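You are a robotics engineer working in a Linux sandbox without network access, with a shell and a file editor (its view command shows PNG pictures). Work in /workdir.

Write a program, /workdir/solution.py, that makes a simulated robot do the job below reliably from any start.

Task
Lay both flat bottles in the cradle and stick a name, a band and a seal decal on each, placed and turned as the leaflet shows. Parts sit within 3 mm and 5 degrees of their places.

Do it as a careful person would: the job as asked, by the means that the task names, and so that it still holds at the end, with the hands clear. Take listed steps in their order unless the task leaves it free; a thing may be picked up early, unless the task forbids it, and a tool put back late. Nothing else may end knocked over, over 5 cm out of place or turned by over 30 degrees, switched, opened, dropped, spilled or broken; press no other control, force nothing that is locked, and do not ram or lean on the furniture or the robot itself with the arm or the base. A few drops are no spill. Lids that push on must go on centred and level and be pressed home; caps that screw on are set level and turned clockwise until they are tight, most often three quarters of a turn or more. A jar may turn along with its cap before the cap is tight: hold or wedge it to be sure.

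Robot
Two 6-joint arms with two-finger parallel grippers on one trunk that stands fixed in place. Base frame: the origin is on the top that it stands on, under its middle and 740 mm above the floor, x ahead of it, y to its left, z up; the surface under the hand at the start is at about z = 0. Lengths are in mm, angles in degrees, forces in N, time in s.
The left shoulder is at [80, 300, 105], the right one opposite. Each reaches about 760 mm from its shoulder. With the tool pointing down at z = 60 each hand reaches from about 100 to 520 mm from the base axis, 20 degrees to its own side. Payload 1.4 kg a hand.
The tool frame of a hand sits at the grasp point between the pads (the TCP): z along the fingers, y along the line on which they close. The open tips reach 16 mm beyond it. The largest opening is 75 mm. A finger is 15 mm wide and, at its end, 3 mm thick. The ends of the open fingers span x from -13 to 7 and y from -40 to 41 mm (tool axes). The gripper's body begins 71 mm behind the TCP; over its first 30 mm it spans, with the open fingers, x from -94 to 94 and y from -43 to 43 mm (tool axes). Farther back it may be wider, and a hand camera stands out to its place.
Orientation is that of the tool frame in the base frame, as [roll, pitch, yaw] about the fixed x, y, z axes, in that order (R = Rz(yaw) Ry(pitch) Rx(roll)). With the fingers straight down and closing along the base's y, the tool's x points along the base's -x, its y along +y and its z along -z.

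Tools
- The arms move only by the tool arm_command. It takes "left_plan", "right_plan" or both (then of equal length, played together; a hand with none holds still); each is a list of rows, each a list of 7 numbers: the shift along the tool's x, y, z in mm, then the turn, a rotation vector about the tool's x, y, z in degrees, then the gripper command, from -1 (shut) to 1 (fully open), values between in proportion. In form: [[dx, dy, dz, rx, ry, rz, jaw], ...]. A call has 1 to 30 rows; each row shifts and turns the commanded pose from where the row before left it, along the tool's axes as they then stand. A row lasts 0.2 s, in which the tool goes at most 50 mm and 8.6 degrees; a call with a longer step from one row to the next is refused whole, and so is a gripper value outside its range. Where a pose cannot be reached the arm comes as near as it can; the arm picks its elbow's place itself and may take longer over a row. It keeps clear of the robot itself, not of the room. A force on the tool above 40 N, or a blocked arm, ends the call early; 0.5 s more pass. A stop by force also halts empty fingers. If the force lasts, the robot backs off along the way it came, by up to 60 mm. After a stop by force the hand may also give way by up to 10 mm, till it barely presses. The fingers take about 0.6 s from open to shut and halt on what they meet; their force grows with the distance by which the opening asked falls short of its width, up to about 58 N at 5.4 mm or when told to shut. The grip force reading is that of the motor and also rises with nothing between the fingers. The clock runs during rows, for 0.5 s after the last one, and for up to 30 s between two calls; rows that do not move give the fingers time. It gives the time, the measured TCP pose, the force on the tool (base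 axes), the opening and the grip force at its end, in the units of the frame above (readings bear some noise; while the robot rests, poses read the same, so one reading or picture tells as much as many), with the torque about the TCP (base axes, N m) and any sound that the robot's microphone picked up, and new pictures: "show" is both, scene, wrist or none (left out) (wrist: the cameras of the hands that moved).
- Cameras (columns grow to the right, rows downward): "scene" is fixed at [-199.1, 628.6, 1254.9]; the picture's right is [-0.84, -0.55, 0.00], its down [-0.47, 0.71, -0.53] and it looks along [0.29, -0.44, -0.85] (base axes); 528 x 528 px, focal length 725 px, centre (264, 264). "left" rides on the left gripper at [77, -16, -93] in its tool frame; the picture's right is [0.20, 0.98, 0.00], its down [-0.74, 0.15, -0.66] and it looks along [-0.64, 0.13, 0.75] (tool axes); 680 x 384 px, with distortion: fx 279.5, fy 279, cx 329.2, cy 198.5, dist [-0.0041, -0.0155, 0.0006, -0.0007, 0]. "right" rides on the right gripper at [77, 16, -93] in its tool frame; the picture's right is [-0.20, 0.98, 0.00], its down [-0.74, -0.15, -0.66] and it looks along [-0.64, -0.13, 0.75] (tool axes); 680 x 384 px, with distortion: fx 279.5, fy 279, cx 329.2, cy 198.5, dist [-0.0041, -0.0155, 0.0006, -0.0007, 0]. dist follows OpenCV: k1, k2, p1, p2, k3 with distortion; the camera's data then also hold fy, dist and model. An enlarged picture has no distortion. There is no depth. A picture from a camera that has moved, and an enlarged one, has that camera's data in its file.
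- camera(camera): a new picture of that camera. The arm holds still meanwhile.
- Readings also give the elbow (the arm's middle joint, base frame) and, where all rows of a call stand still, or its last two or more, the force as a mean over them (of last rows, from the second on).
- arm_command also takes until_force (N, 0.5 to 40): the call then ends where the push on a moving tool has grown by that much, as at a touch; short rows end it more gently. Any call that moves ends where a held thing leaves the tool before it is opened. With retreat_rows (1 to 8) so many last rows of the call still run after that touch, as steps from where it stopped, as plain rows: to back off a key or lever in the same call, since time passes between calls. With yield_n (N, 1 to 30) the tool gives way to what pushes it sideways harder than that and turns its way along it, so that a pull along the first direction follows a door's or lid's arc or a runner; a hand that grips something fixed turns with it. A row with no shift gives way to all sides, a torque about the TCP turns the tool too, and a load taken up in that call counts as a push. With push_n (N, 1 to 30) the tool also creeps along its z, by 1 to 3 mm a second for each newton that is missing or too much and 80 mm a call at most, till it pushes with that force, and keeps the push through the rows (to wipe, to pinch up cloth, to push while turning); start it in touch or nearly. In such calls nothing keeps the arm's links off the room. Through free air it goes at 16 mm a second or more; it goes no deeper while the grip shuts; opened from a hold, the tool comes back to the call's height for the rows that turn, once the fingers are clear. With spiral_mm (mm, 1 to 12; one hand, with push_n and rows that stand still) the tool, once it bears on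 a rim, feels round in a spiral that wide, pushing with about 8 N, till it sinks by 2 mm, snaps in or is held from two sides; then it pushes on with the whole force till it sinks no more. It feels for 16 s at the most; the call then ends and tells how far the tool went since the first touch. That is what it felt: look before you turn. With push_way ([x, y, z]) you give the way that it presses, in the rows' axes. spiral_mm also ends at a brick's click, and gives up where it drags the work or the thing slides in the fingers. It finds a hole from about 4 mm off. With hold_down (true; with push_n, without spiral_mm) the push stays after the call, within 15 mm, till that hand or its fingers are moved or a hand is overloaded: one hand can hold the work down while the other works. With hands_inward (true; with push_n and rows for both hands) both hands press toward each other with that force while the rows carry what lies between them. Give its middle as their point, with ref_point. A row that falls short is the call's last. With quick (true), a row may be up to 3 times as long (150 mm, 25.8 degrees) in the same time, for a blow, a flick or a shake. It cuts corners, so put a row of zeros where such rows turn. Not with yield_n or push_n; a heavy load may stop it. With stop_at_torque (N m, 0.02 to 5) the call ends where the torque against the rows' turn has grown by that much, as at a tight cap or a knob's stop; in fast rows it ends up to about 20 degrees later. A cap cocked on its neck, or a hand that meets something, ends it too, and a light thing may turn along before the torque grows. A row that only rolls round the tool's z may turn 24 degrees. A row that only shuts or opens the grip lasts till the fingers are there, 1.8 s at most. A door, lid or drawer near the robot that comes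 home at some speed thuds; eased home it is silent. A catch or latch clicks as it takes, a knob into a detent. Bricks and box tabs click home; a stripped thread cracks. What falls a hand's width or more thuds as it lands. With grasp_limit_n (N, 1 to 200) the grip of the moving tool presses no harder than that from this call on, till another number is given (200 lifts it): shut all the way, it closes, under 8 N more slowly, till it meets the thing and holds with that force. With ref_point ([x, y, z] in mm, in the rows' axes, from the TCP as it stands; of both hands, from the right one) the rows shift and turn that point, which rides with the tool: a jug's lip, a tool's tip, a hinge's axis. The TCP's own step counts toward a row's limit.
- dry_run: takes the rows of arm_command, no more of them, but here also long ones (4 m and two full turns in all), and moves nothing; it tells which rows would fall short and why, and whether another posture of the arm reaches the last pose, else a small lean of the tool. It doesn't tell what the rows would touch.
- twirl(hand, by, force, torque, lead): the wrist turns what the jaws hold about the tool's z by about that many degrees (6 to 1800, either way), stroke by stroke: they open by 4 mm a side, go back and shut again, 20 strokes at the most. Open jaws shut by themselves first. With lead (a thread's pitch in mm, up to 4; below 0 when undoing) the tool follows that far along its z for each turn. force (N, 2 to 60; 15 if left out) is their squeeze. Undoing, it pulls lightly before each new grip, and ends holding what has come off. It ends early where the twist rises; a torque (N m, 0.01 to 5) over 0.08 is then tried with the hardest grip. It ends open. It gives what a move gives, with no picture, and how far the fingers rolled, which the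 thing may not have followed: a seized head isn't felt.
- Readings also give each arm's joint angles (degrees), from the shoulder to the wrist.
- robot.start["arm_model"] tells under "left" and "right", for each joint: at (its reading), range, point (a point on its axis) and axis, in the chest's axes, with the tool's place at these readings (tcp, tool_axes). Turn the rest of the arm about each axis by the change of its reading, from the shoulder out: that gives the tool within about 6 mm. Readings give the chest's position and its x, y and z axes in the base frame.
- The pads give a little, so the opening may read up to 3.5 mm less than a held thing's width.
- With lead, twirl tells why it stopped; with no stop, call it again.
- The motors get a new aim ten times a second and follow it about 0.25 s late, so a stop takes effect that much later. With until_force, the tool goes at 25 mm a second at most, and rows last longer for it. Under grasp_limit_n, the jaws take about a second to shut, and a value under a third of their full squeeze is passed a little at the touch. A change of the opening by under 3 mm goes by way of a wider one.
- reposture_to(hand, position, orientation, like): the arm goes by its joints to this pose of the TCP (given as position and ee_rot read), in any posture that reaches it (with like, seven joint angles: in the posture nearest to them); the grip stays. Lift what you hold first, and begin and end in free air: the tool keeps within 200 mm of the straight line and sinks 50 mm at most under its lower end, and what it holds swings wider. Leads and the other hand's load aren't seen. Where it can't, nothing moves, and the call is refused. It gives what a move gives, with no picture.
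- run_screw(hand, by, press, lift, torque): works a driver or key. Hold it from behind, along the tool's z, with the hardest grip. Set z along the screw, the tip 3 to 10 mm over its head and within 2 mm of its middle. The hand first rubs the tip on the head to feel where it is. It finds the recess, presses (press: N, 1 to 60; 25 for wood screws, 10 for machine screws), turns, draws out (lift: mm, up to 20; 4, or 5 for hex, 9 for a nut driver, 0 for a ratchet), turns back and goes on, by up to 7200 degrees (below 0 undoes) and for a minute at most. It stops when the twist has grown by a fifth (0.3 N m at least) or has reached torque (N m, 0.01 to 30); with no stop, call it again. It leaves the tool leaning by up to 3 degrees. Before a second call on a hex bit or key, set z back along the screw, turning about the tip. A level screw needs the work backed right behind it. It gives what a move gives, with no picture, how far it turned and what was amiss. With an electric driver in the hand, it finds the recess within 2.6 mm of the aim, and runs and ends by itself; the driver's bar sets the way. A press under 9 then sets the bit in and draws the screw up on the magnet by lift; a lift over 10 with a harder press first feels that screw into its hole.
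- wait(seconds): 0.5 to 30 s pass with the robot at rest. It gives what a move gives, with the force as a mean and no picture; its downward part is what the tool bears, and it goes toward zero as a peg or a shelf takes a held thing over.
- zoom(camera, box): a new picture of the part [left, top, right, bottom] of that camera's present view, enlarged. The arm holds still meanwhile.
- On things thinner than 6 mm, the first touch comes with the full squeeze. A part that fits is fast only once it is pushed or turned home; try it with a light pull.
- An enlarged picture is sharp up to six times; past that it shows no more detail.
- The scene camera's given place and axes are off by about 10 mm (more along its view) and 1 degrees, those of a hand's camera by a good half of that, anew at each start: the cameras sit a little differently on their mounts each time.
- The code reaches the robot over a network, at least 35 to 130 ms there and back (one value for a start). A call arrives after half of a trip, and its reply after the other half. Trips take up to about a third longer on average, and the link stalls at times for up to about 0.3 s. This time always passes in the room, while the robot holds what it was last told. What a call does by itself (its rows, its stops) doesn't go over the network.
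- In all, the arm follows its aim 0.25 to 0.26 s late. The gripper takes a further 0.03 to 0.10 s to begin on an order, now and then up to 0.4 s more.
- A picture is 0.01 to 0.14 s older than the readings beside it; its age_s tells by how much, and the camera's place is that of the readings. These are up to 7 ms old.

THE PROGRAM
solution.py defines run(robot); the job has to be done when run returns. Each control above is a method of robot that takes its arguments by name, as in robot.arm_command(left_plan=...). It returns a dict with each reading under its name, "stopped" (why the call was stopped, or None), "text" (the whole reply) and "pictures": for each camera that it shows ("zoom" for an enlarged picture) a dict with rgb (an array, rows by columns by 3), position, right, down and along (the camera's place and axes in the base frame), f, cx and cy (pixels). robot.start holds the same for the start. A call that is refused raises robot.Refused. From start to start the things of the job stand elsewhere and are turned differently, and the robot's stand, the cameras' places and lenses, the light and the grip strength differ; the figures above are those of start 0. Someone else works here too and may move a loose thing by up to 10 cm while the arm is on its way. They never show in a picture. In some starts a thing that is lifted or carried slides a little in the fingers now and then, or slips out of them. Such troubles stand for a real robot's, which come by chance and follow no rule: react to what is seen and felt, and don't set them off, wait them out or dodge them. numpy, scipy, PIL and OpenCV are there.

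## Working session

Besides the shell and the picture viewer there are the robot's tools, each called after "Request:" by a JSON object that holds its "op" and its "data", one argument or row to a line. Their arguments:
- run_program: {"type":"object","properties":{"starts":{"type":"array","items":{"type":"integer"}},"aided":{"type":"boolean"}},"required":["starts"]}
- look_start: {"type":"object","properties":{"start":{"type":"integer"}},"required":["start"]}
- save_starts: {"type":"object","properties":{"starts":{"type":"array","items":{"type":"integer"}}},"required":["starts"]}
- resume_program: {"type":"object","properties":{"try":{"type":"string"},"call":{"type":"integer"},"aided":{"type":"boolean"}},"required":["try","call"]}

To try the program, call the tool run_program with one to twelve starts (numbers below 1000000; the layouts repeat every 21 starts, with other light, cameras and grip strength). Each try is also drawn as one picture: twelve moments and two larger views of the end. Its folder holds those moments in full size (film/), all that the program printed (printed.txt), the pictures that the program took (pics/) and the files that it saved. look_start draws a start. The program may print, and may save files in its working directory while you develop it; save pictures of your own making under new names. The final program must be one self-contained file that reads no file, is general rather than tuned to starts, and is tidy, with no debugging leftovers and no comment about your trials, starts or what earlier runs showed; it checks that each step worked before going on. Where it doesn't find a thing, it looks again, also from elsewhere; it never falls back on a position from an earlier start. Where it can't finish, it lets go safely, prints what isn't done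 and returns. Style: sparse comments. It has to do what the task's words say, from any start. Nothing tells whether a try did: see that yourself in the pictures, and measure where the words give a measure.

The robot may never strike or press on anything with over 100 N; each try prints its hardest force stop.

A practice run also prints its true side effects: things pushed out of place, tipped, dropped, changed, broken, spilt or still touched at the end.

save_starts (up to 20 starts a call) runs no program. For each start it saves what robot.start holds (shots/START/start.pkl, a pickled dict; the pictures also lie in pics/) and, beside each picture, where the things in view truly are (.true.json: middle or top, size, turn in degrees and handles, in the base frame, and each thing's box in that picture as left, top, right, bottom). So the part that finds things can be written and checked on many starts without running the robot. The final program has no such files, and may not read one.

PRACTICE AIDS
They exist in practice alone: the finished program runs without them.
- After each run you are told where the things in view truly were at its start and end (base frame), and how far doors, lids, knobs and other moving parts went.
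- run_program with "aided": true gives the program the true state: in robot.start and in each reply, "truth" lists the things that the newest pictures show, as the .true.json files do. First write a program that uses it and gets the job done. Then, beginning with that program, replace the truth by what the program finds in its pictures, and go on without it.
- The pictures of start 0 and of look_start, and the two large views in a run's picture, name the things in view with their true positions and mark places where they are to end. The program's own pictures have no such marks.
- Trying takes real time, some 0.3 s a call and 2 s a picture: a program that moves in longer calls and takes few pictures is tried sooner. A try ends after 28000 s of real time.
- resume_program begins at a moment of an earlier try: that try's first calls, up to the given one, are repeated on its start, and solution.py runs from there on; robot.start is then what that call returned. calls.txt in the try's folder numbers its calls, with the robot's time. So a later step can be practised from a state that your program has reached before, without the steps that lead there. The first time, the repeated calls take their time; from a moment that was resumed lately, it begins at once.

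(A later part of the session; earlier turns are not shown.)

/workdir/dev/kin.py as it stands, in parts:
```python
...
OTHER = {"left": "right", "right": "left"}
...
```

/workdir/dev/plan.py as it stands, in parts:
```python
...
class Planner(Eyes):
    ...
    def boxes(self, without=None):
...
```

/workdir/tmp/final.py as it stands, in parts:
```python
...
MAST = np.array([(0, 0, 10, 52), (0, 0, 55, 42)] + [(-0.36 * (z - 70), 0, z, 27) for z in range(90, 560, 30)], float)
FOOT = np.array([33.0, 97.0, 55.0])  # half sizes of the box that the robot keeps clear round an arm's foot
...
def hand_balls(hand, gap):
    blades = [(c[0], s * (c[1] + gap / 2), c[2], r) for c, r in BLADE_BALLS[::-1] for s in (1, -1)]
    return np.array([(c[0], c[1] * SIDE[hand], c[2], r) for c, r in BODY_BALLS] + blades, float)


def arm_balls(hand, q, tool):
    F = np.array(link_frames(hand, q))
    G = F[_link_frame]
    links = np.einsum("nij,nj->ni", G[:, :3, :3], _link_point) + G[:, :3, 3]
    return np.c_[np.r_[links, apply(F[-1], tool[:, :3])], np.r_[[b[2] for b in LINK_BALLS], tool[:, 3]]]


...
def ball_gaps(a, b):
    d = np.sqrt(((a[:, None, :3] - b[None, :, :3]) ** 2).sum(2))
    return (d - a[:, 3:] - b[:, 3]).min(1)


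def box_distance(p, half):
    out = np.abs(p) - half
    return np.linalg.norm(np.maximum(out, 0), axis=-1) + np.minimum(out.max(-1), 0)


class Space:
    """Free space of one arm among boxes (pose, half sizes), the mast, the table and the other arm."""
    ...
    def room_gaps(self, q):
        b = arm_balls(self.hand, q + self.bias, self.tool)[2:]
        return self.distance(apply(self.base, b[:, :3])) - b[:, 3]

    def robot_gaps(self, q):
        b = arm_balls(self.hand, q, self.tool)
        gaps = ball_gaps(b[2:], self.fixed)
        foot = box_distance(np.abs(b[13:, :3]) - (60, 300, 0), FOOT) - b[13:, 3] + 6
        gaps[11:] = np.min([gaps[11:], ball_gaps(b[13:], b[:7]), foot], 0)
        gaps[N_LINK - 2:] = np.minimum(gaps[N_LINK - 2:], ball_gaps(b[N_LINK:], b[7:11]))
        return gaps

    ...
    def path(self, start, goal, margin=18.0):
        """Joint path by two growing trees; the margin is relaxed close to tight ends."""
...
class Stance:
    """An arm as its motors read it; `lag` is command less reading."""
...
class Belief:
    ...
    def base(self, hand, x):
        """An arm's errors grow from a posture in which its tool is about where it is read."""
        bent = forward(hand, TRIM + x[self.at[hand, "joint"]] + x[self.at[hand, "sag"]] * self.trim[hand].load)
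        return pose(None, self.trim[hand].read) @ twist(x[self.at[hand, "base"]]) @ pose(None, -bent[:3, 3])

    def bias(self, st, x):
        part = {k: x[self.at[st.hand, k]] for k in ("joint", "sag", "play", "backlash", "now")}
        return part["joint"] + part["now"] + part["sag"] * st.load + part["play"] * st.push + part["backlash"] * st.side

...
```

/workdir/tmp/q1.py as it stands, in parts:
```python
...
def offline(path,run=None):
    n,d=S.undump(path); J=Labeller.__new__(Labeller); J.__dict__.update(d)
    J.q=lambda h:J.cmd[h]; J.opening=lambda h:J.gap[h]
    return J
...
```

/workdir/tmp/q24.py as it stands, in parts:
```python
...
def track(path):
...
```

```bash
cd /workdir; cat dev/eyes.py; sed -n 1,200p dev/kin.py | head -150
```

```text
# ---------------------------------------------------------------- looking

class Eyes(Arms):
    """Finds the things and keeps the belief up to date."""

    def __init__(self, robot):
        super().__init__(robot)
        self.slots = {(kind, side): (side, flat_pose(*d.on_feeder, 0, LINER_Z + 0.3))
                      for kind, d in DECALS.items() for side in SIDE}
        self.holding, self.hints, self.leaflet, self.rng = {}, {}, None, np.random.default_rng(0)

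    def things(self, h=None):
        return [k for k in THINGS + [("held", h)] if k in self.belief.known]

    def solids(self, key):
        if key == CRADLE:
            return cradle_solids([side for side in SIDE if not self.belief.rest.get(("bottle", side))])
        if key[0] == "feeder":
            return feeder_solids(key, self.stock(key[1]))
        return [Solid(key, BOTTLE, "red", 18, 16 if key[0] == "bottle" and self.belief.rest[key] else -1)]

    def stock(self, side):
        return [(kind, T) for (kind, _), (feeder, T) in self.slots.items() if feeder == side]

    def seat(self, side):
        return self.belief.thing(CRADLE) @ pose(None, (SEAT_X, SIDE[side] * BED_Y, SEAT_Z))

    def body(self, h):
        return arm_balls(h, self.q(h), hand_balls(h, self.opening(h)))

    def true_body(self, h, q, gap):
        B = self.belief
        return placed(B.base(h, B.x), arm_balls(h, q + B.bias(Stance(h, q), B.x), hand_balls(h, gap)))

    def shoot(self, h, points=None):
        """A picture from a hand's camera; an enlarged one of the points, if there are any."""
        if points is None:
            picture = self.robot.camera(camera=h)["pictures"][h]
        else:
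            lens = self.lens[h]
            uv = lens.pixel(apply(inv(self.tool(h) @ self.belief.mount(h)), points))
            size = lens.size * np.clip((np.ptp(uv, axis=0) / lens.size).max(), 0.25, 0.9)
            corner = np.clip((uv.min(0) + uv.max(0) - size) / 2, 0, lens.size - size)
            picture = self.robot.zoom(camera=h, box=[int(v) for v in (*corner, *(corner + size))])["pictures"]["zoom"]
        view = View(picture, self.stance(h))
        view.balls = np.r_[MAST, self.body(OTHER[h]), self.body(h)[:12]]
        return self.prepare(view)

    def prepare(self, view):
        h = view.stance.hand
        view.mask = finger_mask(view, self.belief.mount(h), view.stance.gap)
        view.screens = [(key, b) for key in self.things(h) for b in screens_of(key)]
        return view

    def accept(self, fit):
        self.belief.x, self.belief.P = fit.x, fit.P

    def find_fingers(self, views):
        """The camera's place on the hand, from the fingers' outline against the brighter backgrounds."""
        h, view = views[0].stance.hand, copy.copy(views[0])
        grey = np.sort([v.rgb.mean(2) for v in views], 0)[-2].astype(np.float32)
        view.maps = {"dark": -cv2.GaussianBlur(np.minimum(grey, np.median(grey[:190])), (0, 0), 0.6)}
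        fit = self.belief.fit(view, finger_solids(h, view.stance.gap))
        good, tried, _ = fit.hits.get(("fingers", h), (0, 1, 0))
        note("fingers", h, good, tried, fit.x[self.belief.at[h, "mount"]])
        if good > 0.7 * tried:
            self.accept(fit)
        return good > 0.7 * tried

    def agree(self, view, keys):
        """Fits things to a picture; where they agree poorly, tries whether the arm is farther off than usual."""
        solids, loose = [s for key in keys for s in self.solids(key)], copy.deepcopy(self.belief)
        fit = self.belief.fit(view, solids)
        good, tried = np.sum([n[:2] for n in fit.hits.values()] + [(0, 0)], 0)
        if tried >= 60 and (good < 0.55 * tried or fit.surprise > 25):
            loose.loosen((view.stance.hand, "now"), 0.6)
            other = loose.fit(view, solids)
            note("  loose", good, tried, round(fit.surprise, 1), sum(n.good for n in other.hits.values()), round(other.surprise, 1))
            if sum(n.good for n in other.hits.values()) > max(0.55 * tried, good * (1.2 if fit.surprise < 25 else 0.95)):
                return other
        return fit

    def update(self, view, keys=None):
        """Fits the known things to a picture. Gives those that were confirmed and those that were missed."""
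        keys, missed = self.things(view.stance.hand) if keys is None else keys, set()
        for key in keys:
            self.belief.loosen(key, 0.04)
        while keys:
            fit = self.agree(view, keys)
            share = {key: min(n.good / n.tried, 1.5 * n.weakest) for key, n in fit.hits.items() if n.tried >= 12}
            note("  fit", {k: [*v[:2], round(v[2], 2)] for k, v in fit.hits.items()}, round(fit.surprise, 1))
            if not share:
                break
            worst = min(share, key=share.get)
            if share[worst] > 0.3 and fit.surprise < 45:
                if sum(n.good for n in fit.hits.values()) < 25:
                    break
                self.accept(fit)
                return {key for key in share if share[key] >= 0.5 and fit.hits[key].good >= 25}, missed
            keys = [key for key in share if key != worst]
            missed.add(worst)
        return set(), missed

    def region(self, key):
        x, y = PLAN[..., 0], PLAN[..., 1]
        region = (x > 40) & (x < 460)
        if key != CRADLE:
            middle = self.belief.thing(CRADLE)[1, 3] if CRADLE in self.belief.known else 0.0
            region &= SIDE[key[1]] * (y - middle) > 20
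        for other in self.things():
            if other != key and other[0] == key[0]:
                region &= np.linalg.norm(PLAN - self.belief.thing(other)[:2, 3], axis=2) > 70
        return region

    def guesses(self, view, key):
        """Places (x, y, yaw, level) where a thing may be, going by the colours in a picture."""
        z, parts = pattern(key[0], self.stock(key[-1]))
        plan = plan_view(view, self.belief.camera(view), z)
        yaws = range(-180, 180, 5) if key[0] == "feeder" and len(parts) > 2 else range(-90, 90, 5)
        score, (x, y, yaw) = best_match([plan], parts, yaws, self.region(key))
        places = [(x, y, yaw, 0.0)] if score > 0.55 else []
        self.hints[key] = max(self.hints.get(key, (0,)), (score, x, y, yaw))
        if key[0] == "bottle" and places:
            places.append((*((x, y) - 26 * rot("z", yaw)[:2, 0]), wrap(yaw + 180), 0.0))
        if key[0] == "bottle" and CRADLE in self.belief.known:
            seat = self.seat(key[1])
            places.append((*seat[:2, 3], yaw_of(seat), SEAT_Z))
        return places

    def detect(self, view, key):
        """Looks for a thing anywhere in the picture, and takes it into the belief if its edges bear that out."""
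        before, best = self.belief, (0.55, self.belief)
        view.screens = [s for s in view.screens if s[0] != key]
        for *place, level in self.guesses(view, key):
            self.belief = copy.deepcopy(before)
            self.belief.set(key, (3.5, 3.5, 2.5), place)
            self.belief.rest[key] = level
            if not level:
                self.belief.attach(view, key)
            fit = self.belief.fit(view, self.solids(key))
            good, tried, weakest = fit.hits.get(key, (0, 1, 0))
            share = min(good / tried, 2 * weakest) - 0.06 * (key[0] == "bottle" and abs(place[2]) > 90)
            note("  detect", key, np.array(place), level, good, tried, round(weakest, 2), fit.x[self.belief.at[key]])
            if good >= 40 and share > best[0]:
                self.accept(fit)
                best = share, self.belief
                self.hints.pop(key, None)
        self.belief = best[1]
        self.prepare(view)

    def find_leaflet(self, views):
        z, parts = pattern("leaflet")
        plans = [plan_view(v, self.belief.camera(v), z) for v in views]
        score, place = best_match(plans, parts, range(-30, 31, 3), PLAN[..., 0] > 300)
        note("leaflet", round(score, 2), place)
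        self.leaflet = flat_pose(*place) if score > 0.4 else None
"""Lays two flat bottles in their cradle and sticks a name, a band and a seal decal on each.

The arms are soft and their readings are off, so a Kalman filter learns their errors, and the places of the things,
from outlines in the hand cameras' pictures. A decal is scooped up by the flap that overhangs its feeder, laid down
and lifted again until a picture shows it in its place, held there by the other hand while the first lets go, and
pressed on. Lengths are in mm, angles in degrees.
"""
import copy
import itertools
import math
import re
from collections import namedtuple

import cv2
import numpy as np
from scipy.spatial.transform import Rotation

SIDE = {"left": 1, "right": -1}
OTHER = {"left": "right", "right": "left"}
LIMITS = np.array([[-148, 148], [-88, 118], [2, 175], [-88, 88], [2, 178], [-118, 118]], float)
WRIST_TO_TCP = np.array([44.0, 0.0, 166.3])


# ---------------------------------------------------------------- poses and kinematics

def rot(axis, deg):
    c, s = math.cos(math.radians(deg)), math.sin(math.radians(deg))
    if axis == "x":
        return np.array([[1, 0, 0], [0, c, -s], [0, s, c]])
    if axis == "y":
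        return np.array([[c, 0, s], [0, 1, 0], [-s, 0, c]])
    return np.array([[c, -s, 0], [s, c, 0], [0, 0, 1]])


def pose(R=None, p=(0, 0, 0)):
    T = np.eye(4)
    if R is not None:
        T[:3, :3] = R
    T[:3, 3] = p
    return T


def flat_pose(x, y, yaw, z=0.0):
    return pose(rot("z", yaw), (x, y, z))


def inv(T):
    return pose(T[:3, :3].T, -T[:3, :3].T @ T[:3, 3])


def apply(T, pts):
    return np.asarray(pts, float) @ T[:3, :3].T + T[:3, 3]


def twist(v):
    """Pose from a shift (mm) and a rotation vector (degrees)."""
    return pose(cv2.Rodrigues(np.radians(np.asarray(v[3:6], float)))[0], v[:3])


def untwist(T):
    return np.r_[T[:3, 3], np.degrees(Rotation.from_matrix(T[:3, :3]).as_rotvec())]


def yaw_of(T):
    return math.degrees(math.atan2(T[1, 0], T[0, 0]))


def wrap(deg):
    return (deg + 180.0) % 360.0 - 180.0


def between(A, B, share):
    """A place part of the way from one place on the table to another."""
    return flat_pose(*(A + (B - A) * share)[:2, 3], yaw_of(A) + share * wrap(yaw_of(B) - yaw_of(A)))


def apart(A, B):
    return float(np.linalg.norm((A - B)[:2, 3])), abs(wrap(yaw_of(A) - yaw_of(B)))


def link_frames(hand, q):
    """Frames after each joint, and the tool frame."""
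    s = SIDE[hand]
    T1 = pose(rot("z", -s * q[0]), (60, 300 * s, 105))
    T2 = T1 @ pose(rot("y", q[1]), (20, 0, 0))
    T3 = T2 @ pose(rot("y", q[2]), (0, 0, 264))
    T4 = T3 @ pose(rot("y", q[3]), (-60, 0, 245))
    T5 = T4 @ pose(rot("x", s * (90 - q[4])), (0, 0, 74))
    T6 = T5 @ pose(rot("z", -s * q[5]))
    return [T1, T2, T3, T4, T5, T6, T6 @ pose(None, WRIST_TO_TCP)]


def forward(hand, q):
    return link_frames(hand, q)[-1]


def inverse(hand, T):
    """Joint angles with the elbow up, or None where the wrist is out of reach."""
    s = SIDE[hand]
    w = T[:3, 3] - T[:3, :3] @ WRIST_TO_TCP - (60, 300 * s, 105)
    az = math.degrees(math.atan2(w[1], w[0]))
    M = rot("z", -az) @ T[:3, :3]
    side = math.degrees(math.asin(np.clip(-M[1, 2], -1, 1)))
    pitch = math.degrees(math.atan2(M[0, 2], M[2, 2]))
    pitch = (pitch + 30) % 360 - 30
    roll = math.degrees(math.atan2(M[1, 0], M[1, 1]))
    r = math.hypot(w[0], w[1]) - 20 - 74 * math.sin(math.radians(pitch))
    z = w[2] - 74 * math.cos(math.radians(pitch))
    a, b, d = 264.0, math.hypot(60, 245), math.hypot(r, z)
    if not abs(a - b) + 1 < d < a + b - 1:
        return None
    q2 = math.degrees(math.atan2(r, z) - math.acos((a * a + d * d - b * b) / (2 * a * d)))
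    q3 = math.degrees(math.acos((d * d - a * a - b * b) / (2 * a * b)) + math.atan2(60, 245))
    return np.array([-s * az, q2, q3, pitch - q2 - q3, 90 - s * side, -s * roll])


def joint_room(q):
    return -99.0 if q is None else float(min((q - LIMITS[:, 0]).min(), (LIMITS[:, 1] - q).min()))
```

```bash
cd /workdir; cat tmp/q24.py; cat tmp/q1.py; ls runs/139_start133 | head -30; sed -n 676,686p runs/139_start133/calls.txt | cut -c1-300; grep -n "^6[4-7][0-9] " runs/139_start133/log.txt | grep -v "try\|fit\|settle\|stops so" | cut -c1-200
```

```text
import sys,time; sys.path.insert(0,'/workdir/tmp')
from q1 import *
def track(path):
    T={}
    for l in open(path):
        n,k,kw=eval(l)
        if k=='reposture_to': T[kw['hand']]=pose(Rotation.from_euler('xyz',kw['orientation'],degrees=True).as_matrix(),kw['position'])
        if k=='arm_command':
            for h in SIDE:
                if h in T:
                    for i,r in enumerate(kw.get(h+'_plan',[])):
                        T[h]=T[h]@twist(np.array(r[:6]))
                        if len(T)==2: yield n,i,h,{g:inverse(g,T[g]) for g in T}
if __name__=='__main__':
  J=offline('runs/124_start36/nameright.pkl')
  for n,i,h,q in track('runs/133_start36/args.txt'):
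    if n==480 and i%2==0:
        out=[]
        for true in (0,1):
            b={g:J.true_body(g,q[g],0) if true else arm_balls(g,q[g],hand_balls(g,0)) for g in q}
            d=np.linalg.norm(b['right'][:,None,:3]-b['left'][None,:,:3],axis=2)-b['right'][:,3:]-b['left'][:,3]
            a,c=np.unravel_index(d.argmin(),d.shape); out+=[a,c,d.min().round()]
        print(i,q['right'].round(),out,ball_gaps(b['right'][2:],MAST).min().round(),b['right'][a].round(),b['left'][c].round())
  print(q['left'])
import sys; sys.path.insert(0,'/workdir')
import solution as S; S.OFFLINE=1
from solution import *
def offline(path,run=None):
    n,d=S.undump(path); J=Labeller.__new__(Labeller); J.__dict__.update(d)
    J.q=lambda h:J.cmd[h]; J.opening=lambda h:J.gap[h]
    return J
if __name__=='__main__':
    J=offline('runs/087_start42/sealright.pkl'); key=('feeder','right'); home=J.homes[key]; start=J.belief.thing(key)
    print(home[:2,3],yaw_of(home),start[:2,3],yaw_of(start))
    print('start',J.choose_hold(key,[start],50),'home',J.choose_hold(key,[home],50))
    pl=stages(start,home); print([round(J.floor_gap(key,T),1) for T in pl])
    print(J.choose_hold(key,[start,between(start,home,.5),home],50))
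    for k in J.things(): print(k,J.belief.x[J.belief.at[k]])
args.txt
bandleft.pkl
bandright.pkl
bottles.pkl
calls.txt
feeders.pkl
film
film.png
letgo_245.pkl
letgo_323.pkl
letgo_477.pkl
letgo_615.pkl
letgo_786.pkl
log.txt
nameleft.pkl
nameright.pkl
ov
pics
printed.txt
sealleft.pkl
sealright.pkl
solution.py
676 1231.7 s arm_command
677 1235.2 s arm_command
678 1235.3 s zoom
679 1237.0 s arm_command
680 1238.2 s arm_command
681 1239.1 s reposture_to
682 1240.5 s arm_command
683 1241.8 s arm_command
684 1242.6 s reposture_to
685 1244.1 s arm_command
686 1245.3 s arm_command
625:642   bear [-1.2, 0.9, 13.6] [ 0.4 -0.8 -0.5 -0.2 -0.1  0. ] 1
626:645   bear [-1.8, 0.0, 15.4] [ 0.5 -0.7 -0.5 -0.3 -0.2 -0. ] 1
627:648   bear [0.3, 0.6, 14.1] [ 0.8 -0.8 -0.9 -0.2 -0.2 -0. ] 1
628:651   bear [0.5, 0.3, 13.7] [ 0.4 -0.8 -1.  -0.3 -0.2  0. ] 1
629:654 CHECKPOINT bandright 654 t 1191.9
631:656 seat error left [-1.04  0.48  0.   -0.22]
633:659 measure r ('seal', 'left') 0.99 [-0.07  0.27  0.06] 1.0 true None []
634:659 pin 113 15
635:659 ('seal', 'left') 31.963520725679526 Pinch(hand='left', flip=1, skew=-30, pick=40, lay=50) None
649:674 measure l ('seal', 'left') 0.46 [-2.04 -0.25 -0.28] -0.2 true None []
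650:674 mend 0.46 -0.0 -0.2 4.9 [0.2 0.9]
651:676 stand [-4.69  3.8 ] 6.035301715989005
652:678 measure l ('seal', 'left') 0.21 [0. 0. 0.] 0.0 true None []
653:679 TEXT left hand out of reach, approached as far as the arm can: row 3 (row 3: the arm would meet the robot's body; short by 5.0 mm and 7.0 degrees)
654:679 stopped: text
```

```bash
cd /workdir; cat dev/scout.py; cat > tmp/q26.py <<'E'
import sys; sys.path.insert(0,'/workdir/tmp')
from q24 import *
np.set_printoptions(precision=1,suppress=True,linewidth=200)
def show(run,pkl,calls):
    J=offline(f'runs/{run}/{pkl}.pkl')
    for n,i,h,q in track(f'runs/{run}/args.txt'):
        if n in calls and q[h] is not None:
            sp=Space(h,J.boxes(),arm_balls(OTHER[h],q[OTHER[h]],hand_balls(OTHER[h],0)),hand_balls(h,0),J.belief.base(h,J.belief.x),J.belief.bias(Stance(h,q[h]),J.belief.x))
            b=arm_balls(h,q[h],hand_balls(h,0))
            m=ball_gaps(b[2:],MAST); foot=box_distance(np.abs(b[13:, :3]) - (60, 300, 0), FOOT) - b[13:, 3] + 6
            own=ball_gaps(b[13:], b[:7]); room=sp.room_gaps(q[h])
            print(n,i+1,h,q[h],'mast',m.min().round(),m.argmin()+2,b[m.argmin()+2].round(),'foot',foot.min().round(),foot.argmin()+13,b[foot.argmin()+13].round(),'own',own.min().round(),'rob',sp.robot_gaps(q[h]).min().round(),'room',room.min().round(),room.argmin()+2)
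if __name__=='__main__':
    show(sys.argv[1],sys.argv[2],[int(a) for a in sys.argv[3:]])
E
python tmp/q26.py 139_start133 bandright 677 679 680 | cut -c1-220 | head -60
```

```text
# ---------------------------------------------------------------- going about and looking round

def area(x, y, a=130, b=130):
    return patch(flat_pose(x, y, 0), a, b)


class Scout(Planner):
    """Moves the arms through the room, one at a time, and finds the things."""

    def travel(self, h, goal, alone=True):
        if alone:
            self.park(OTHER[h])
        if h in self.adrift:
            self.cmd[h] = self.q(h)
        for margin in (22.0, 12.0):
            way = self.space(h).path(self.cmd[h], goal, margin)
            if way is None:
                continue
            if self.follow(h, way):
                return
            legs = np.linalg.norm(np.diff(way, axis=0), axis=1)
            far = np.linalg.norm(np.array(way) - self.q(h), axis=1)
            self.follow(h, [self.cmd[h], *way[np.argmin(far[:-1] + far[1:] - legs)::-1]])
            raise Trouble("the %s arm was stopped on its way" % h)
        raise Trouble("there is no free way for the %s arm" % h)

    def travel_to(self, h, T, alone=True):
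        q = self.belief.joints(h, T)
        if joint_room(q) < 0.5:
            raise Trouble("a pose is out of reach")
        self.travel(h, q, alone)
        self.resync(h)

    def park(self, h):
        if np.abs(self.q(h) - PARK).max() > 5:
            self.travel(h, PARK, False)

    def look_at(self, points, dist, hands=SIDE, steep=50, away=()):
        for _ in range(4):
            options = [self.viewpoint(h, points, dist, steep, away) for h in hands]
            _, h, q = min(options, key=lambda o: o[0] + 15 * (np.abs(self.q(o[1]) - PARK).max() < 5))
            if q is not None:
                try:
                    self.travel(h, q)
                    return self.shoot(h)
                except Trouble as trouble:
                    note("TROUBLE look", trouble)
                    away = [*away, (forward(h, q) @ self.belief.mount(h))[:3, 3]]
        raise Trouble("there is no place to look from")

    def scan(self, view, keys=THINGS):
        self.update(self.prepare(view))
        for key in keys:
            if key not in self.belief.known:
                self.detect(view, key)

    def replay(self, views):
        for view in views:
            self.belief.moved(view.stance.hand, 90)
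            self.scan(view)

    def survey(self):
        for h in SIDE:
            self.follow(h, [self.cmd[h], np.array([self.cmd[h][0], -12, 93, 83, 90, 0])])
            self.park(h)
        views = {}
        for h, s in SIDE.items():
            areas = [area(160, 470 * s, 110, 70), area(280, 380 * s), area(250, 200 * s), area(230, 30 * s, 150)]
            views[h] = [self.look_at(points, 330, [h]) for points in areas]
            while not self.find_fingers(views[h]):
                if len(views[h]) > 7:
                    raise Trouble("the %s fingers can't be made out" % h)
                views[h].append(self.look_at(area(280, self.rng.uniform(100, 450) * s, 60, 60), 260, [h]))
            self.replay(views[h][::-1])
        self.find_leaflet(views["left"] + views["right"])
        for key in THINGS:
            if key not in self.belief.known:
                self.search(key)
        for h in ("right", "left"):
            places = []
            for _ in range(2):
                views[h].append(self.look_at(self.extent(CRADLE), 230, [h], away=places))
                self.update(views[h][-1])
                places.append(views[h][-1].told[:3, 3])
        self.belief.doubt(0.08)
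        for h in ("right", "left"):
            self.find_fingers(views[h])
            self.replay(views[h])

    def search(self, key, near=None):
        """Looks over the table for a thing, and more closely at what it glimpses of it."""
        self.belief.forget(key)
        s = SIDE.get(key[-1], 0)
        areas = [area(270, 350 * s), area(160, 470 * s, 110, 90), area(240, 180 * s), area(340, 480 * s), area(200, 40 * s)]
        areas, places, glimpses = ([] if near is None else [area(*near)]) + areas * 2, [], 0
        while areas:
            score, *place = self.hints.pop(key, (0,))
            glimpsed = score > 0.22 and glimpses < 2
            glimpses = glimpses + 1 if glimpsed else 0
            note("search", key, score, place)
            view = self.look_at(*((patch(flat_pose(*place), 105, 70), 270) if glimpsed else (areas.pop(0), 330)), away=places)
            self.scan(view, [key])
            if key in self.belief.known:
                return view
            places.append(view.told[:3, 3])
        raise Trouble("the %s can't be found" % " ".join(key[::-1]))

    def locate(self, key, hands=SIDE, away=()):
        """Takes a close look at a thing, and looks for it anew if it isn't where it was."""
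        for _ in range(3):
            if key not in self.belief.known:
                self.search(key)
            view = self.look_at(self.extent(key), 200, hands, 40, away)
            if self.confirm(view, key):
                return view
            away = [*away, view.told[:3, 3]]
            if key not in self.belief.known:
                self.search(key, self.belief.thing(key)[:2, 3])
        raise Trouble("the %s can't be made out" % " ".join(key[::-1]))

    def confirm(self, view, key):
        found, missed = self.update(view)
        if key in missed and key != CRADLE:
            self.belief.forget(key)
            self.detect(view, key)
        return key in found

    def expect(self, h, key):
        """A look on the way to a thing. A thing that has moved ends the step; a poor view of it doesn't."""
        view, before = self.shoot(h), self.belief.thing(key)
        if key in self.update(view)[1]:
            self.detect(view, key)
            if np.any(np.array(apart(before, self.belief.thing(key))) > 5):
                raise Trouble("the %s has moved" % key[0])
            return False
        return True
677 1 left [ 119.4    0.2  134.1   78.4  136.9 -115.7] mast 21.0 15 [-71.  67. 134.  33.] foot 64.0 21 [ 11. 145.  95.  15.] own 64.0 rob 21.0 room 7.0 56
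677 2 left [ 119.5    0.1  133.8   79.1  136.9 -115.3] mast 21.0 15 [-71.  67. 136.  33.] foot 65.0 21 [ 11. 145.  97.  15.] own 64.0 rob 21.0 room 9.0 56
677 3 left [ 119.4   -0.3  133.5   79.6  136.9 -115.3] mast 21.0 15 [-71.  67. 138.  33.] foot 66.0 21 [ 11. 145. 100.  15.] own 64.0 rob 21.0 room 11.0 56
677 4 left [ 119.5   -0.6  133.3   80.2  136.9 -115.3] mast 20.0 15 [-71.  68. 140.  33.] foot 67.0 21 [ 11. 145. 102.  15.] own 64.0 rob 20.0 room 13.0 56
677 5 left [ 119.4   -0.9  133.1   80.6  136.9 -116.2] mast 20.0 15 [-71.  68. 142.  33.] foot 68.0 21 [ 11. 146. 104.  15.] own 64.0 rob 20.0 room 15.0 56
677 6 left [ 119.4   -1.3  132.9   81.1  136.9 -116.4] mast 20.0 15 [-71.  68. 144.  33.] foot 69.0 21 [ 11. 146. 106.  15.] own 64.0 rob 20.0 room 16.0 56
677 7 left [ 119.3   -1.6  132.9   81.6  136.9 -116.4] mast 20.0 15 [-70.  69. 146.  33.] foot 69.0 21 [ 12. 147. 107.  15.] own 63.0 rob 20.0 room 18.0 56
677 8 left [ 119.3   -1.9  132.6   81.9  136.9 -116.6] mast 20.0 15 [-70.  69. 148.  33.] foot 70.0 21 [ 12. 147. 109.  15.] own 63.0 rob 20.0 room 20.0 56
677 9 left [ 119.3   -2.3  132.2   82.8  136.9 -116.5] mast 20.0 15 [-70.  69. 151.  33.] foot 72.0 21 [ 12. 147. 112.  15.] own 63.0 rob 20.0 room 23.0 56
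677 10 left [ 119.3   -2.6  131.8   83.5  136.9 -116.5] mast 20.0 15 [-70.  69. 154.  33.] foot 75.0 21 [ 12. 147. 116.  15.] own 63.0 rob 20.0 room 26.0 56
677 11 left [ 119.3   -3.   131.3   84.3  136.9 -116.5] mast 19.0 15 [-70.  69. 157.  33.] foot 77.0 21 [ 12. 147. 119.  15.] own 64.0 rob 19.0 room 29.0 56
677 12 left [ 119.3   -3.3  130.9   85.   137.  -116.5] mast 18.0 15 [-70.  69. 160.  33.] foot 79.0 21 [ 12. 147. 122.  15.] own 64.0 rob 18.0 room 32.0 56
677 13 left [ 119.3   -3.6  130.4   85.8  137.  -116.5] mast 17.0 15 [-70.  69. 163.  33.] foot 81.0 21 [ 12. 147. 125.  15.] own 65.0 rob 17.0 room 35.0 56
677 14 left [ 119.3   -3.6  130.4   85.8  137.  -116.5] mast 17.0 15 [-70.  69. 163.  33.] foot 81.0 21 [ 12. 147. 125.  15.] own 65.0 rob 17.0 room 35.0 56
679 1 left [ 116.9   -3.1  129.2   85.1  134.4 -112.6] mast 4.0 15 [-62.  59. 167.  33.] foot 86.0 21 [ 12. 139. 123.  15.] own 66.0 rob 4.0 room 33.0 56
679 2 left [ 114.4   -2.6  128.1   84.4  131.7 -108.7] mast -9.0 15 [-54.  48. 170.  33.] foot 90.0 36 [ 35. 140. 126.  11.] own 68.0 rob -9.0 room 30.0 56
679 3 left [ 112.    -2.1  126.9   83.8  129.  -104.8] mast -21.0 15 [-46.  38. 174.  33.] foot 93.0 36 [ 35. 133. 124.  11.] own 71.0 rob -21.0 room 27.0 56
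679 4 left [ 109.6   -1.5  125.8   83.1  126.4 -100.9] mast -31.0 15 [-36.  28. 177.  33.] foot 96.0 37 [ 43. 141. 134.  11.] own 76.0 rob -31.0 room 24.0 56
679 5 left [107.1  -1.  124.6  82.4 123.7 -97. ] mast -37.0 15 [-26.  19. 181.  33.] foot 98.0 37 [ 43. 134. 132.  11.] own 81.0 rob -37.0 room 21.0 56
679 6 left [104.7  -0.5 123.5  81.7 121.  -93.1] mast -34.0 15 [-16.  10. 185.  33.] foot 101.0 37 [ 42. 127. 130.  11.] own 87.0 rob -34.0 room 18.0 56
679 7 left [102.3   0.  122.3  81.  118.4 -89.1] mast -24.0 15 [ -5.   2. 188.  33.] foot 106.0 37 [ 43. 120. 128.  11.] own 94.0 rob -24.0 room 14.0 56
679 8 left [ 99.8   0.5 121.1  80.3 115.7 -85.2] mast -11.0 15 [  7.  -6. 192.  33.] foot 110.0 19 [ 35. 127. 146.  15.] own 102.0 rob -11.0 room 11.0 56
679 9 left [ 97.4   1.  120.   79.6 113.  -81.3] mast 3.0 15 [ 20. -14. 196.  33.] foot 115.0 19 [ 35. 118. 145.  15.] own 110.0 rob 3.0 room 8.0 56
679 10 left [ 94.9   1.6 118.8  78.9 110.3 -77.4] mast 18.0 15 [ 33. -21. 200.  33.] foot 114.0 57 [146. 108.  88.   6.] own 116.0 rob 18.0 room 5.0 56
679 11 left [ 92.5   2.1 117.6  78.3 107.6 -73.4] mast 31.0 14 [ 47.  -4. 211.  34.] foot 112.0 57 [146. 109.  85.   6.] own 121.0 rob 31.0 room 2.0 56
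679 12 left [ 90.    2.6 116.5  77.6 104.9 -69.5] mast 45.0 14 [ 60. -10. 215.  34.] foot 112.0 57 [146. 108.  82.   6.] own 123.0 rob 45.0 room -1.0 56
679 13 left [ 87.3   3.2 115.3  76.8 101.9 -65.1] mast 53.0 31 [ 55.  45. 163.  16.] foot 111.0 57 [145. 108.  79.   6.] own 124.0 rob 53.0 room -4.0 56
679 14 left [ 84.7   3.9 114.2  76.1  98.9 -60.6] mast 56.0 20 [ 68.  41. 143.  15.] foot 111.0 57 [144. 107.  76.   6.] own 126.0 rob 56.0 room -7.0 56
679 15 left [ 82.    4.5 113.1  75.3  95.8 -56.2] mast 56.0 19 [ 58.  54. 149.  15.] foot 112.0 57 [143. 105.  73.   6.] own 125.0 rob 56.0 room -10.0 56
679 16 left [ 79.3   5.1 112.   74.6  92.8 -51.8] mast 58.0 19 [ 67.  43. 151.  15.] foot 114.0 57 [141. 101.  72.   6.] own 117.0 rob 58.0 room -12.0 56
679 17 left [ 76.6   5.7 110.8  73.9  89.8 -47.4] mast 64.0 19 [ 77.  32. 154.  15.] foot 117.0 57 [140.  97.  70.   6.] own 110.0 rob 64.0 room -13.0 56
679 18 left [ 74.    6.3 109.7  73.1  86.8 -43. ] mast 72.0 19 [ 88.  22. 157.  15.] foot 121.0 57 [140.  92.  70.   6.] own 103.0 rob 72.0 room -14.0 56
679 19 left [ 71.3   7.  108.6  72.4  83.7 -38.6] mast 84.0 19 [101.  12. 161.  15.] foot 127.0 57 [140.  86.  70.   6.] own 98.0 rob 84.0 room -14.0 56
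679 20 left [ 68.6   7.6 107.4  71.6  80.7 -34.1] mast 98.0 19 [115.   4. 165.  15.] foot 134.0 57 [141.  79.  71.   6.] own 94.0 rob 94.0 room -13.0 56
679 21 left [ 66.    8.2 106.3  70.9  77.7 -29.7] mast 113.0 57 [143.  72.  72.   6.] foot 139.0 35 [161. 154. 182.  19.] own 92.0 rob 92.0 room -10.0 57
679 22 left [ 63.3   8.8 105.2  70.2  74.6 -25.3] mast 112.0 57 [146.  64.  75.   6.] foot 139.0 35 [157. 151. 182.  19.] own 92.0 rob 92.0 room -3.0 57
679 23 left [ 60.6   9.5 104.1  69.4  71.6 -20.9] mast 113.0 57 [149.  56.  78.   6.] foot 140.0 35 [155. 146. 183.  19.] own 93.0 rob 93.0 room 6.0 57
679 24 left [ 57.9  10.1 102.9  68.7  68.6 -16.5] mast 116.0 57 [154.  47.  83.   6.] foot 144.0 35 [153. 140. 185.  19.] own 96.0 rob 96.0 room 17.0 57
679 25 left [ 55.3  10.7 101.8  67.9  65.5 -12. ] mast 121.0 57 [161.  39.  88.   6.] foot 150.0 35 [153. 133. 189.  19.] own 101.0 rob 101.0 room 19.0 56
679 26 left [ 52.6  11.3 100.7  67.2  62.5  -7.6] mast 127.0 57 [168.  30.  94.   6.] foot 157.0 35 [155. 125. 193.  19.] own 107.0 rob 107.0 room 24.0 56
679 27 left [49.9 12.  99.5 66.4 59.5 -3.2] mast 136.0 57 [177.  22. 101.   6.] foot 166.0 35 [158. 118. 199.  19.] own 112.0 rob 112.0 room 31.0 56
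679 28 left [47.3 12.6 98.4 65.7 56.5  1.2] mast 147.0 57 [187.  15. 108.   6.] foot 177.0 35 [163. 110. 205.  19.] own 118.0 rob 118.0 room 38.0 56
679 29 left [46.2 13.2 98.9 65.5 54.6  3.8] mast 147.0 57 [187.  14. 108.   6.] foot 180.0 35 [163. 107. 207.  19.] own 119.0 rob 119.0 room 38.0 56
679 30 left [45.2 13.8 99.3 65.3 52.8  6.3] mast 147.0 57 [187.  13. 108.   6.] foot 183.0 35 [163. 105. 209.  19.] own 121.0 rob 121.0 room 38.0 56
680 1 left [44.7 17.2 94.6 71.7 52.  -3.4] mast 151.0 57 [190.  19. 111.   6.] foot 184.0 35 [178. 115. 210.  19.] own 109.0 rob 109.0 room 41.0 56
680 2 left [ 44.4  20.7  89.8  78.4  51.7 -13.1] mast 155.0 57 [193.  26. 114.   6.] foot 188.0 35 [194. 125. 210.  19.] own 98.0 rob 98.0 room 44.0 56
680 3 left [ 44.4  20.6  89.8  78.4  51.7 -13.1] mast 155.0 57 [193.  26. 114.   6.] foot 188.0 35 [194. 125. 210.  19.] own 98.0 rob 98.0 room 44.0 56
```

```bash
cd /workdir; grep -n "clearance(\|\.path(\|line_free(" dev/*.py; for a in "139_start141 nameright 359 360" "139_start129 bottles 218" "139_start126 bottles 218" "139_start133 bandright 725 726"; do echo == $a; python tmp/q26.py $a | cut -c1-220 | awk 'NR<=6 || NR%4==0' | head -14; done
```

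```text
dev/arm0.py:47:        way = self.space(h).path(start, goal)
dev/bottles.py:123:                if self.space(h).clearance(self.q(h)) > 15:
dev/plan.py:295:            if joint_room(q) > 3 and space.clearance(q) > 24:
dev/rig1.py:124:        way = self.space(h).path(start, goal)
dev/rig1.py:164:            if (best is None or cost < best[0]) and sp.clearance(q) > clear:
dev/rig1.py:229:        if (best is None or cost < best[0]) and sp.clearance(q) > clear:
dev/room.py:76:    def clearance(self, q, tips=True):
dev/room.py:82:    def line_free(self, a, b, need):
dev/room.py:85:        return all(self.clearance(a + (b - a) * k / n) >= need(a + (b - a) * k / n) for k in order)
dev/room.py:89:        ends = [(q, min(self.clearance(q), margin) - 1.5) for q in (start, goal)]
dev/room.py:94:        if self.line_free(start, goal, need):
dev/room.py:106:            if not self.line_free(nodes[i], new, need):
dev/room.py:131:            if self.line_free(a, b, need):
dev/scout.py:18:            way = self.space(h).path(self.cmd[h], goal, margin)
== 139_start141 nameright 359 360
359 1 right [101.3  37.4  70.6  50.6 140.8 -38.4] mast 32.0 10 [ -5.  26. 329.  28.] foot 83.0 56 [122. 180. 129.   6.] own 173.0 rob 30.0 room 43.0 56
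359 2 right [103.1  37.2  71.9  51.9 142.4 -41.1] mast 21.0 10 [-15.  23. 326.  28.] foot 80.0 19 [-11. 186. 141.  15.] own 169.0 rob 21.0 room 45.0 56
359 3 right [104.8  37.   73.2  53.1 144.  -43.7] mast 11.0 10 [-25.  20. 324.  28.] foot 76.0 19 [-21. 174. 134.  15.] own 165.0 rob 11.0 room 50.0 56
359 4 right [105.3  32.9  71.9  54.6 142.7 -43.7] mast 18.0 11 [-34.  45. 338.  30.] foot 112.0 19 [-26. 170. 172.  15.] own 165.0 rob 18.0 room 82.0 56
359 5 right [105.8  29.1  70.7  55.8 141.5 -43.7] mast 18.0 11 [-33.  28. 363.  30.] foot 143.0 56 [ 93. 162. 193.   6.] own 165.0 rob 18.0 room 105.0 2
359 6 right [106.2  25.4  69.5  57.2 140.3 -43.7] mast 22.0 12 [-47.  67. 383.  42.] foot 173.0 56 [ 89. 156. 222.   6.] own 165.0 rob 22.0 room 108.0 2
359 8 right [107.1  17.8  67.1  59.7 137.9 -43.7] mast 22.0 12 [-40.  25. 438.  42.] foot 233.0 56 [ 84. 137. 279.   6.] own 164.0 rob 22.0 room 113.0 2
359 12 right [ 99.7  15.4  72.8  64.3 128.1 -21.7] mast 54.0 16 [ -2.  62. 361.  34.] foot 199.0 56 [114. 105. 226.   6.] own 148.0 rob 49.0 room 113.0 2
359 16 right [ 92.3  13.1  78.4  68.8 118.3   0.2] mast 82.0 35 [ 66. -44. 241.  19.] foot 192.0 56 [128.  65. 183.   6.] own 143.0 rob 43.0 room 114.0 2
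359 20 right [ 84.9  10.7  84.1  73.3 108.4  22.2] mast 64.0 35 [ 43. -55. 228.  19.] foot 207.0 56 [128.  24. 153.   6.] own 147.0 rob 64.0 room 86.0 56
359 24 right [77.4  8.3 89.7 77.8 98.6 44.2] mast 45.0 35 [ 26. -45. 232.  19.] foot 209.0 57 [121. -12. 136.   6.] own 167.0 rob 45.0 room 68.0 56
359 28 right [70.   5.9 95.4 82.3 88.8 66.2] mast 44.0 35 [ 31. -18. 243.  19.] foot 183.0 57 [108. -37. 130.   6.] own 165.0 rob 44.0 room 61.0 57
360 3 right [75.6  7.6 91.1 79.1 96.1 49.8] mast 42.0 35 [ 24. -39. 235.  19.] foot 201.0 57 [117. -20. 134.   6.] own 175.0 rob 42.0 room 66.0 57
360 7 right [ 83.   10.   85.4  74.8 105.9  28.1] mast 58.0 35 [ 37. -55. 229.  19.] foot 213.0 56 [126.  14. 148.   6.] own 150.0 rob 58.0 room 82.0 56
== 139_start129 bottles 218
218 1 left [-47.5 -14.6  89.3  70.4  88.    3.6] mast 207.0 7 [ 28. 266. 360.  60.] foot 245.0 35 [182. 393. 298.  19.] own 125.0 rob 125.0 room 93.0 2
218 2 left [-45.  -14.3  93.5  70.7  86.1   7.2] mast 209.0 7 [ 28. 268. 361.  60.] foot 236.0 35 [190. 378. 284.  19.] own 118.0 rob 118.0 room 93.0 2
218 3 left [-42.6 -13.9  97.8  71.   84.2  10.8] mast 211.0 7 [ 28. 271. 361.  60.] foot 228.0 35 [196. 362. 273.  19.] own 113.0 rob 113.0 room 93.0 2
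218 4 left [-40.1 -13.5 102.1  71.4  82.2  14.3] mast 214.0 7 [ 28. 273. 362.  60.] foot 219.0 56 [269. 432. 179.   6.] own 108.0 rob 108.0 room 93.0 2
218 5 left [-37.6 -13.2 106.4  71.7  80.3  17.9] mast 216.0 7 [ 28. 276. 362.  60.] foot 204.0 56 [268. 407. 159.   6.] own 104.0 rob 104.0 room 92.0 2
218 6 left [-35.1 -12.8 110.7  72.1  78.3  21.5] mast 218.0 7 [ 29. 278. 362.  60.] foot 191.0 56 [264. 381. 140.   6.] own 100.0 rob 100.0 room 92.0 2
218 8 left [-30.2 -12.1 119.2  72.7  74.4  28.7] mast 223.0 7 [ 30. 282. 363.  60.] foot 163.0 56 [247. 331. 109.   6.] own 96.0 rob 96.0 room 92.0 2
218 12 left [-20.3 -10.6 136.4  74.1  66.6  43. ] mast 231.0 7 [ 33. 290. 364.  60.] foot 93.0 56 [185. 242.  70.   6.] own 47.0 rob 47.0 room 1.0 57
== 139_start126 bottles 218
218 1 right [ 94.7  18.1  87.7  72.3 115.6   0.7] mast 39.0 28 [ 44.  19. 181.  15.] foot 160.0 19 [ 38.  94. 184.  15.] own 121.0 rob 39.0 room 37.0 56
218 2 right [ 95.8  16.1  86.3  69.5 114.6  -0.2] mast 40.0 28 [ 36.  27. 195.  15.] foot 171.0 36 [ 53. 101. 199.  11.] own 131.0 rob 40.0 room 51.0 56
218 3 right [ 96.9  14.1  85.   66.7 113.6  -1.1] mast 40.0 28 [ 28.  34. 211.  15.] foot 170.0 56 [ 88.  56. 141.   6.] own 142.0 rob 40.0 room 71.0 56
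218 4 right [ 97.9  12.1  83.7  63.9 112.6  -2. ] mast 41.0 28 [ 19.  40. 229.  15.] foot 168.0 56 [ 77.  71. 159.   6.] own 152.0 rob 41.0 room 95.0 56
218 5 right [ 99.   10.1  82.4  61.1 111.6  -2.9] mast 43.0 28 [ 11.  45. 248.  15.] foot 172.0 56 [ 65.  85. 180.   6.] own 163.0 rob 43.0 room 117.0 2
218 6 right [100.1   8.1  81.1  58.3 110.5  -3.8] mast 43.0 28 [  3.  49. 268.  15.] foot 182.0 56 [ 54.  97. 203.   6.] own 173.0 rob 43.0 room 118.0 2
218 8 right [102.3   4.1  78.5  52.8 108.5  -5.6] mast 41.0 35 [ 17. -22. 271.  19.] foot 219.0 56 [ 30. 115. 256.   6.] own 192.0 rob 41.0 room 121.0 2
218 12 right [ 94.1  -7.   76.3  51.  105.6 -13. ] mast 106.0 28 [ 42.  12. 388.  15.] foot 304.0 35 [ 72. -51. 333.  19.] own 197.0 rob 58.0 room 116.0 2
218 16 right [ 81.6 -19.3  75.1  52.5 103.1 -21.6] mast 184.0 19 [ 79. -33. 509.  15.] foot 328.0 35 [ 132. -121.  383.   19.] own 195.0 rob 57.0 room 114.0 2
218 20 right [ 69.2 -31.5  73.8  53.9 100.5 -30.3] mast 243.0 19 [  96. -132.  548.   15.] foot 359.0 35 [ 159. -210.  421.   19.] own 196.0 rob 148.0 room 113.0 2
218 24 right [ 53.7 -38.7  72.7  55.9  98.7 -34.6] mast 249.0 2 [  51. -312.  148.   38.] foot 372.0 35 [ 157. -281.  434.   19.] own 195.0 rob 147.0 room 110.0 2
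218 28 right [ 28.7 -30.6  72.1  60.   98.5 -26.1] mast 243.0 2 [  53. -304.  152.   38.] foot 353.0 35 [ 180. -291.  411.   19.] own 177.0 rob 141.0 room 115.0 2
== 139_start133 bandright 725 726
725 1 left [122.7 -38.9  92.2  58.  111.8  -3.1] mast 96.0 57 [ -3.  79. 377.   6.] foot 269.0 35 [ 20. 209. 336.  19.] own 154.0 rob 96.0 room 90.0 2
725 2 left [122.4 -40.3  88.9  57.3 113.6  -3.9] mast 117.0 57 [ 10.  86. 405.   6.] foot 285.0 35 [ 27. 213. 353.  19.] own 163.0 rob 117.0 room 90.0 2
725 3 left [122.  -41.7  85.7  56.6 115.3  -4.8] mast 141.0 57 [ 24.  95. 433.   6.] foot 302.0 35 [ 35. 218. 370.  19.] own 171.0 rob 141.0 room 90.0 2
725 4 left [121.7 -43.   82.5  55.9 117.1  -5.6] mast 167.0 57 [ 39. 108. 459.   6.] foot 318.0 35 [ 44. 225. 386.  19.] own 177.0 rob 141.0 room 90.0 2
725 5 left [124.5 -44.4  79.2  55.2 122.   -6.5] mast 195.0 57 [ 56. 122. 484.   6.] foot 334.0 35 [ 54. 234. 402.  19.] own 180.0 rob 140.0 room 89.0 2
725 6 left [-58.9 -21.9  79.7 217.4  59.4 172.7] mast 172.0 7 [ 20. 233. 350.  60.] foot 349.0 35 [ 65. 244. 417.  19.] own 45.0 rob -39.0 room 90.0 2
725 8 left [114.7 -38.8  79.   57.3 119.4  -3.3] mast 180.0 57 [ 62.  94. 462.   6.] foot 325.0 35 [ 46. 212. 393.  19.] own 176.0 rob 139.0 room 92.0 2
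725 12 left [102.  -25.1  85.1  63.1 117.    4.6] mast 121.0 22 [ 24.  69. 438.  15.] foot 271.0 35 [ 36. 158. 335.  19.] own 157.0 rob 121.0 room 92.0 2
725 16 left [ 89.3 -11.3  91.1  68.9 114.7  12.6] mast 105.0 28 [ 64.  42. 305.  15.] foot 220.0 35 [ 50. 124. 274.  19.] own 134.0 rob 105.0 room 87.0 2
725 20 left [ 76.9  -1.3  98.7  73.2 106.9  16.9] mast 116.0 28 [106.  42. 226.  15.] foot 177.0 35 [ 69. 122. 227.  19.] own 109.0 rob 109.0 room 63.0 57
725 24 left [ 68.4  -2.1 107.9  73.3  88.9  12. ] mast 117.0 57 [129.  88. 108.   6.] foot 131.0 56 [131.  89. 108.   6.] own 83.0 rob 83.0 room 24.0 57
726 4 left [ 70.7  -1.9 110.4  72.   85.9  12.6] mast 98.0 57 [109.  88.  98.   6.] foot 123.0 56 [111.  89.  98.   6.] own 82.0 rob 82.0 room 14.0 56
726 8 left [ 85.   -0.8 125.7  68.4  69.8  18.5] mast 25.0 19 [ 36.  39. 123.  15.] foot 69.0 56 [  0. 139.  58.   6.] own 68.0 rob 25.0 room 24.0 21
726 12 left [103.5   0.4 136.9  63.4  48.8  26.6] mast -30.0 15 [ -6.  25. 131.  33.] foot 7.0 56 [-96. 209.  61.   6.] own 68.0 rob -30.0 room 48.0 21
```

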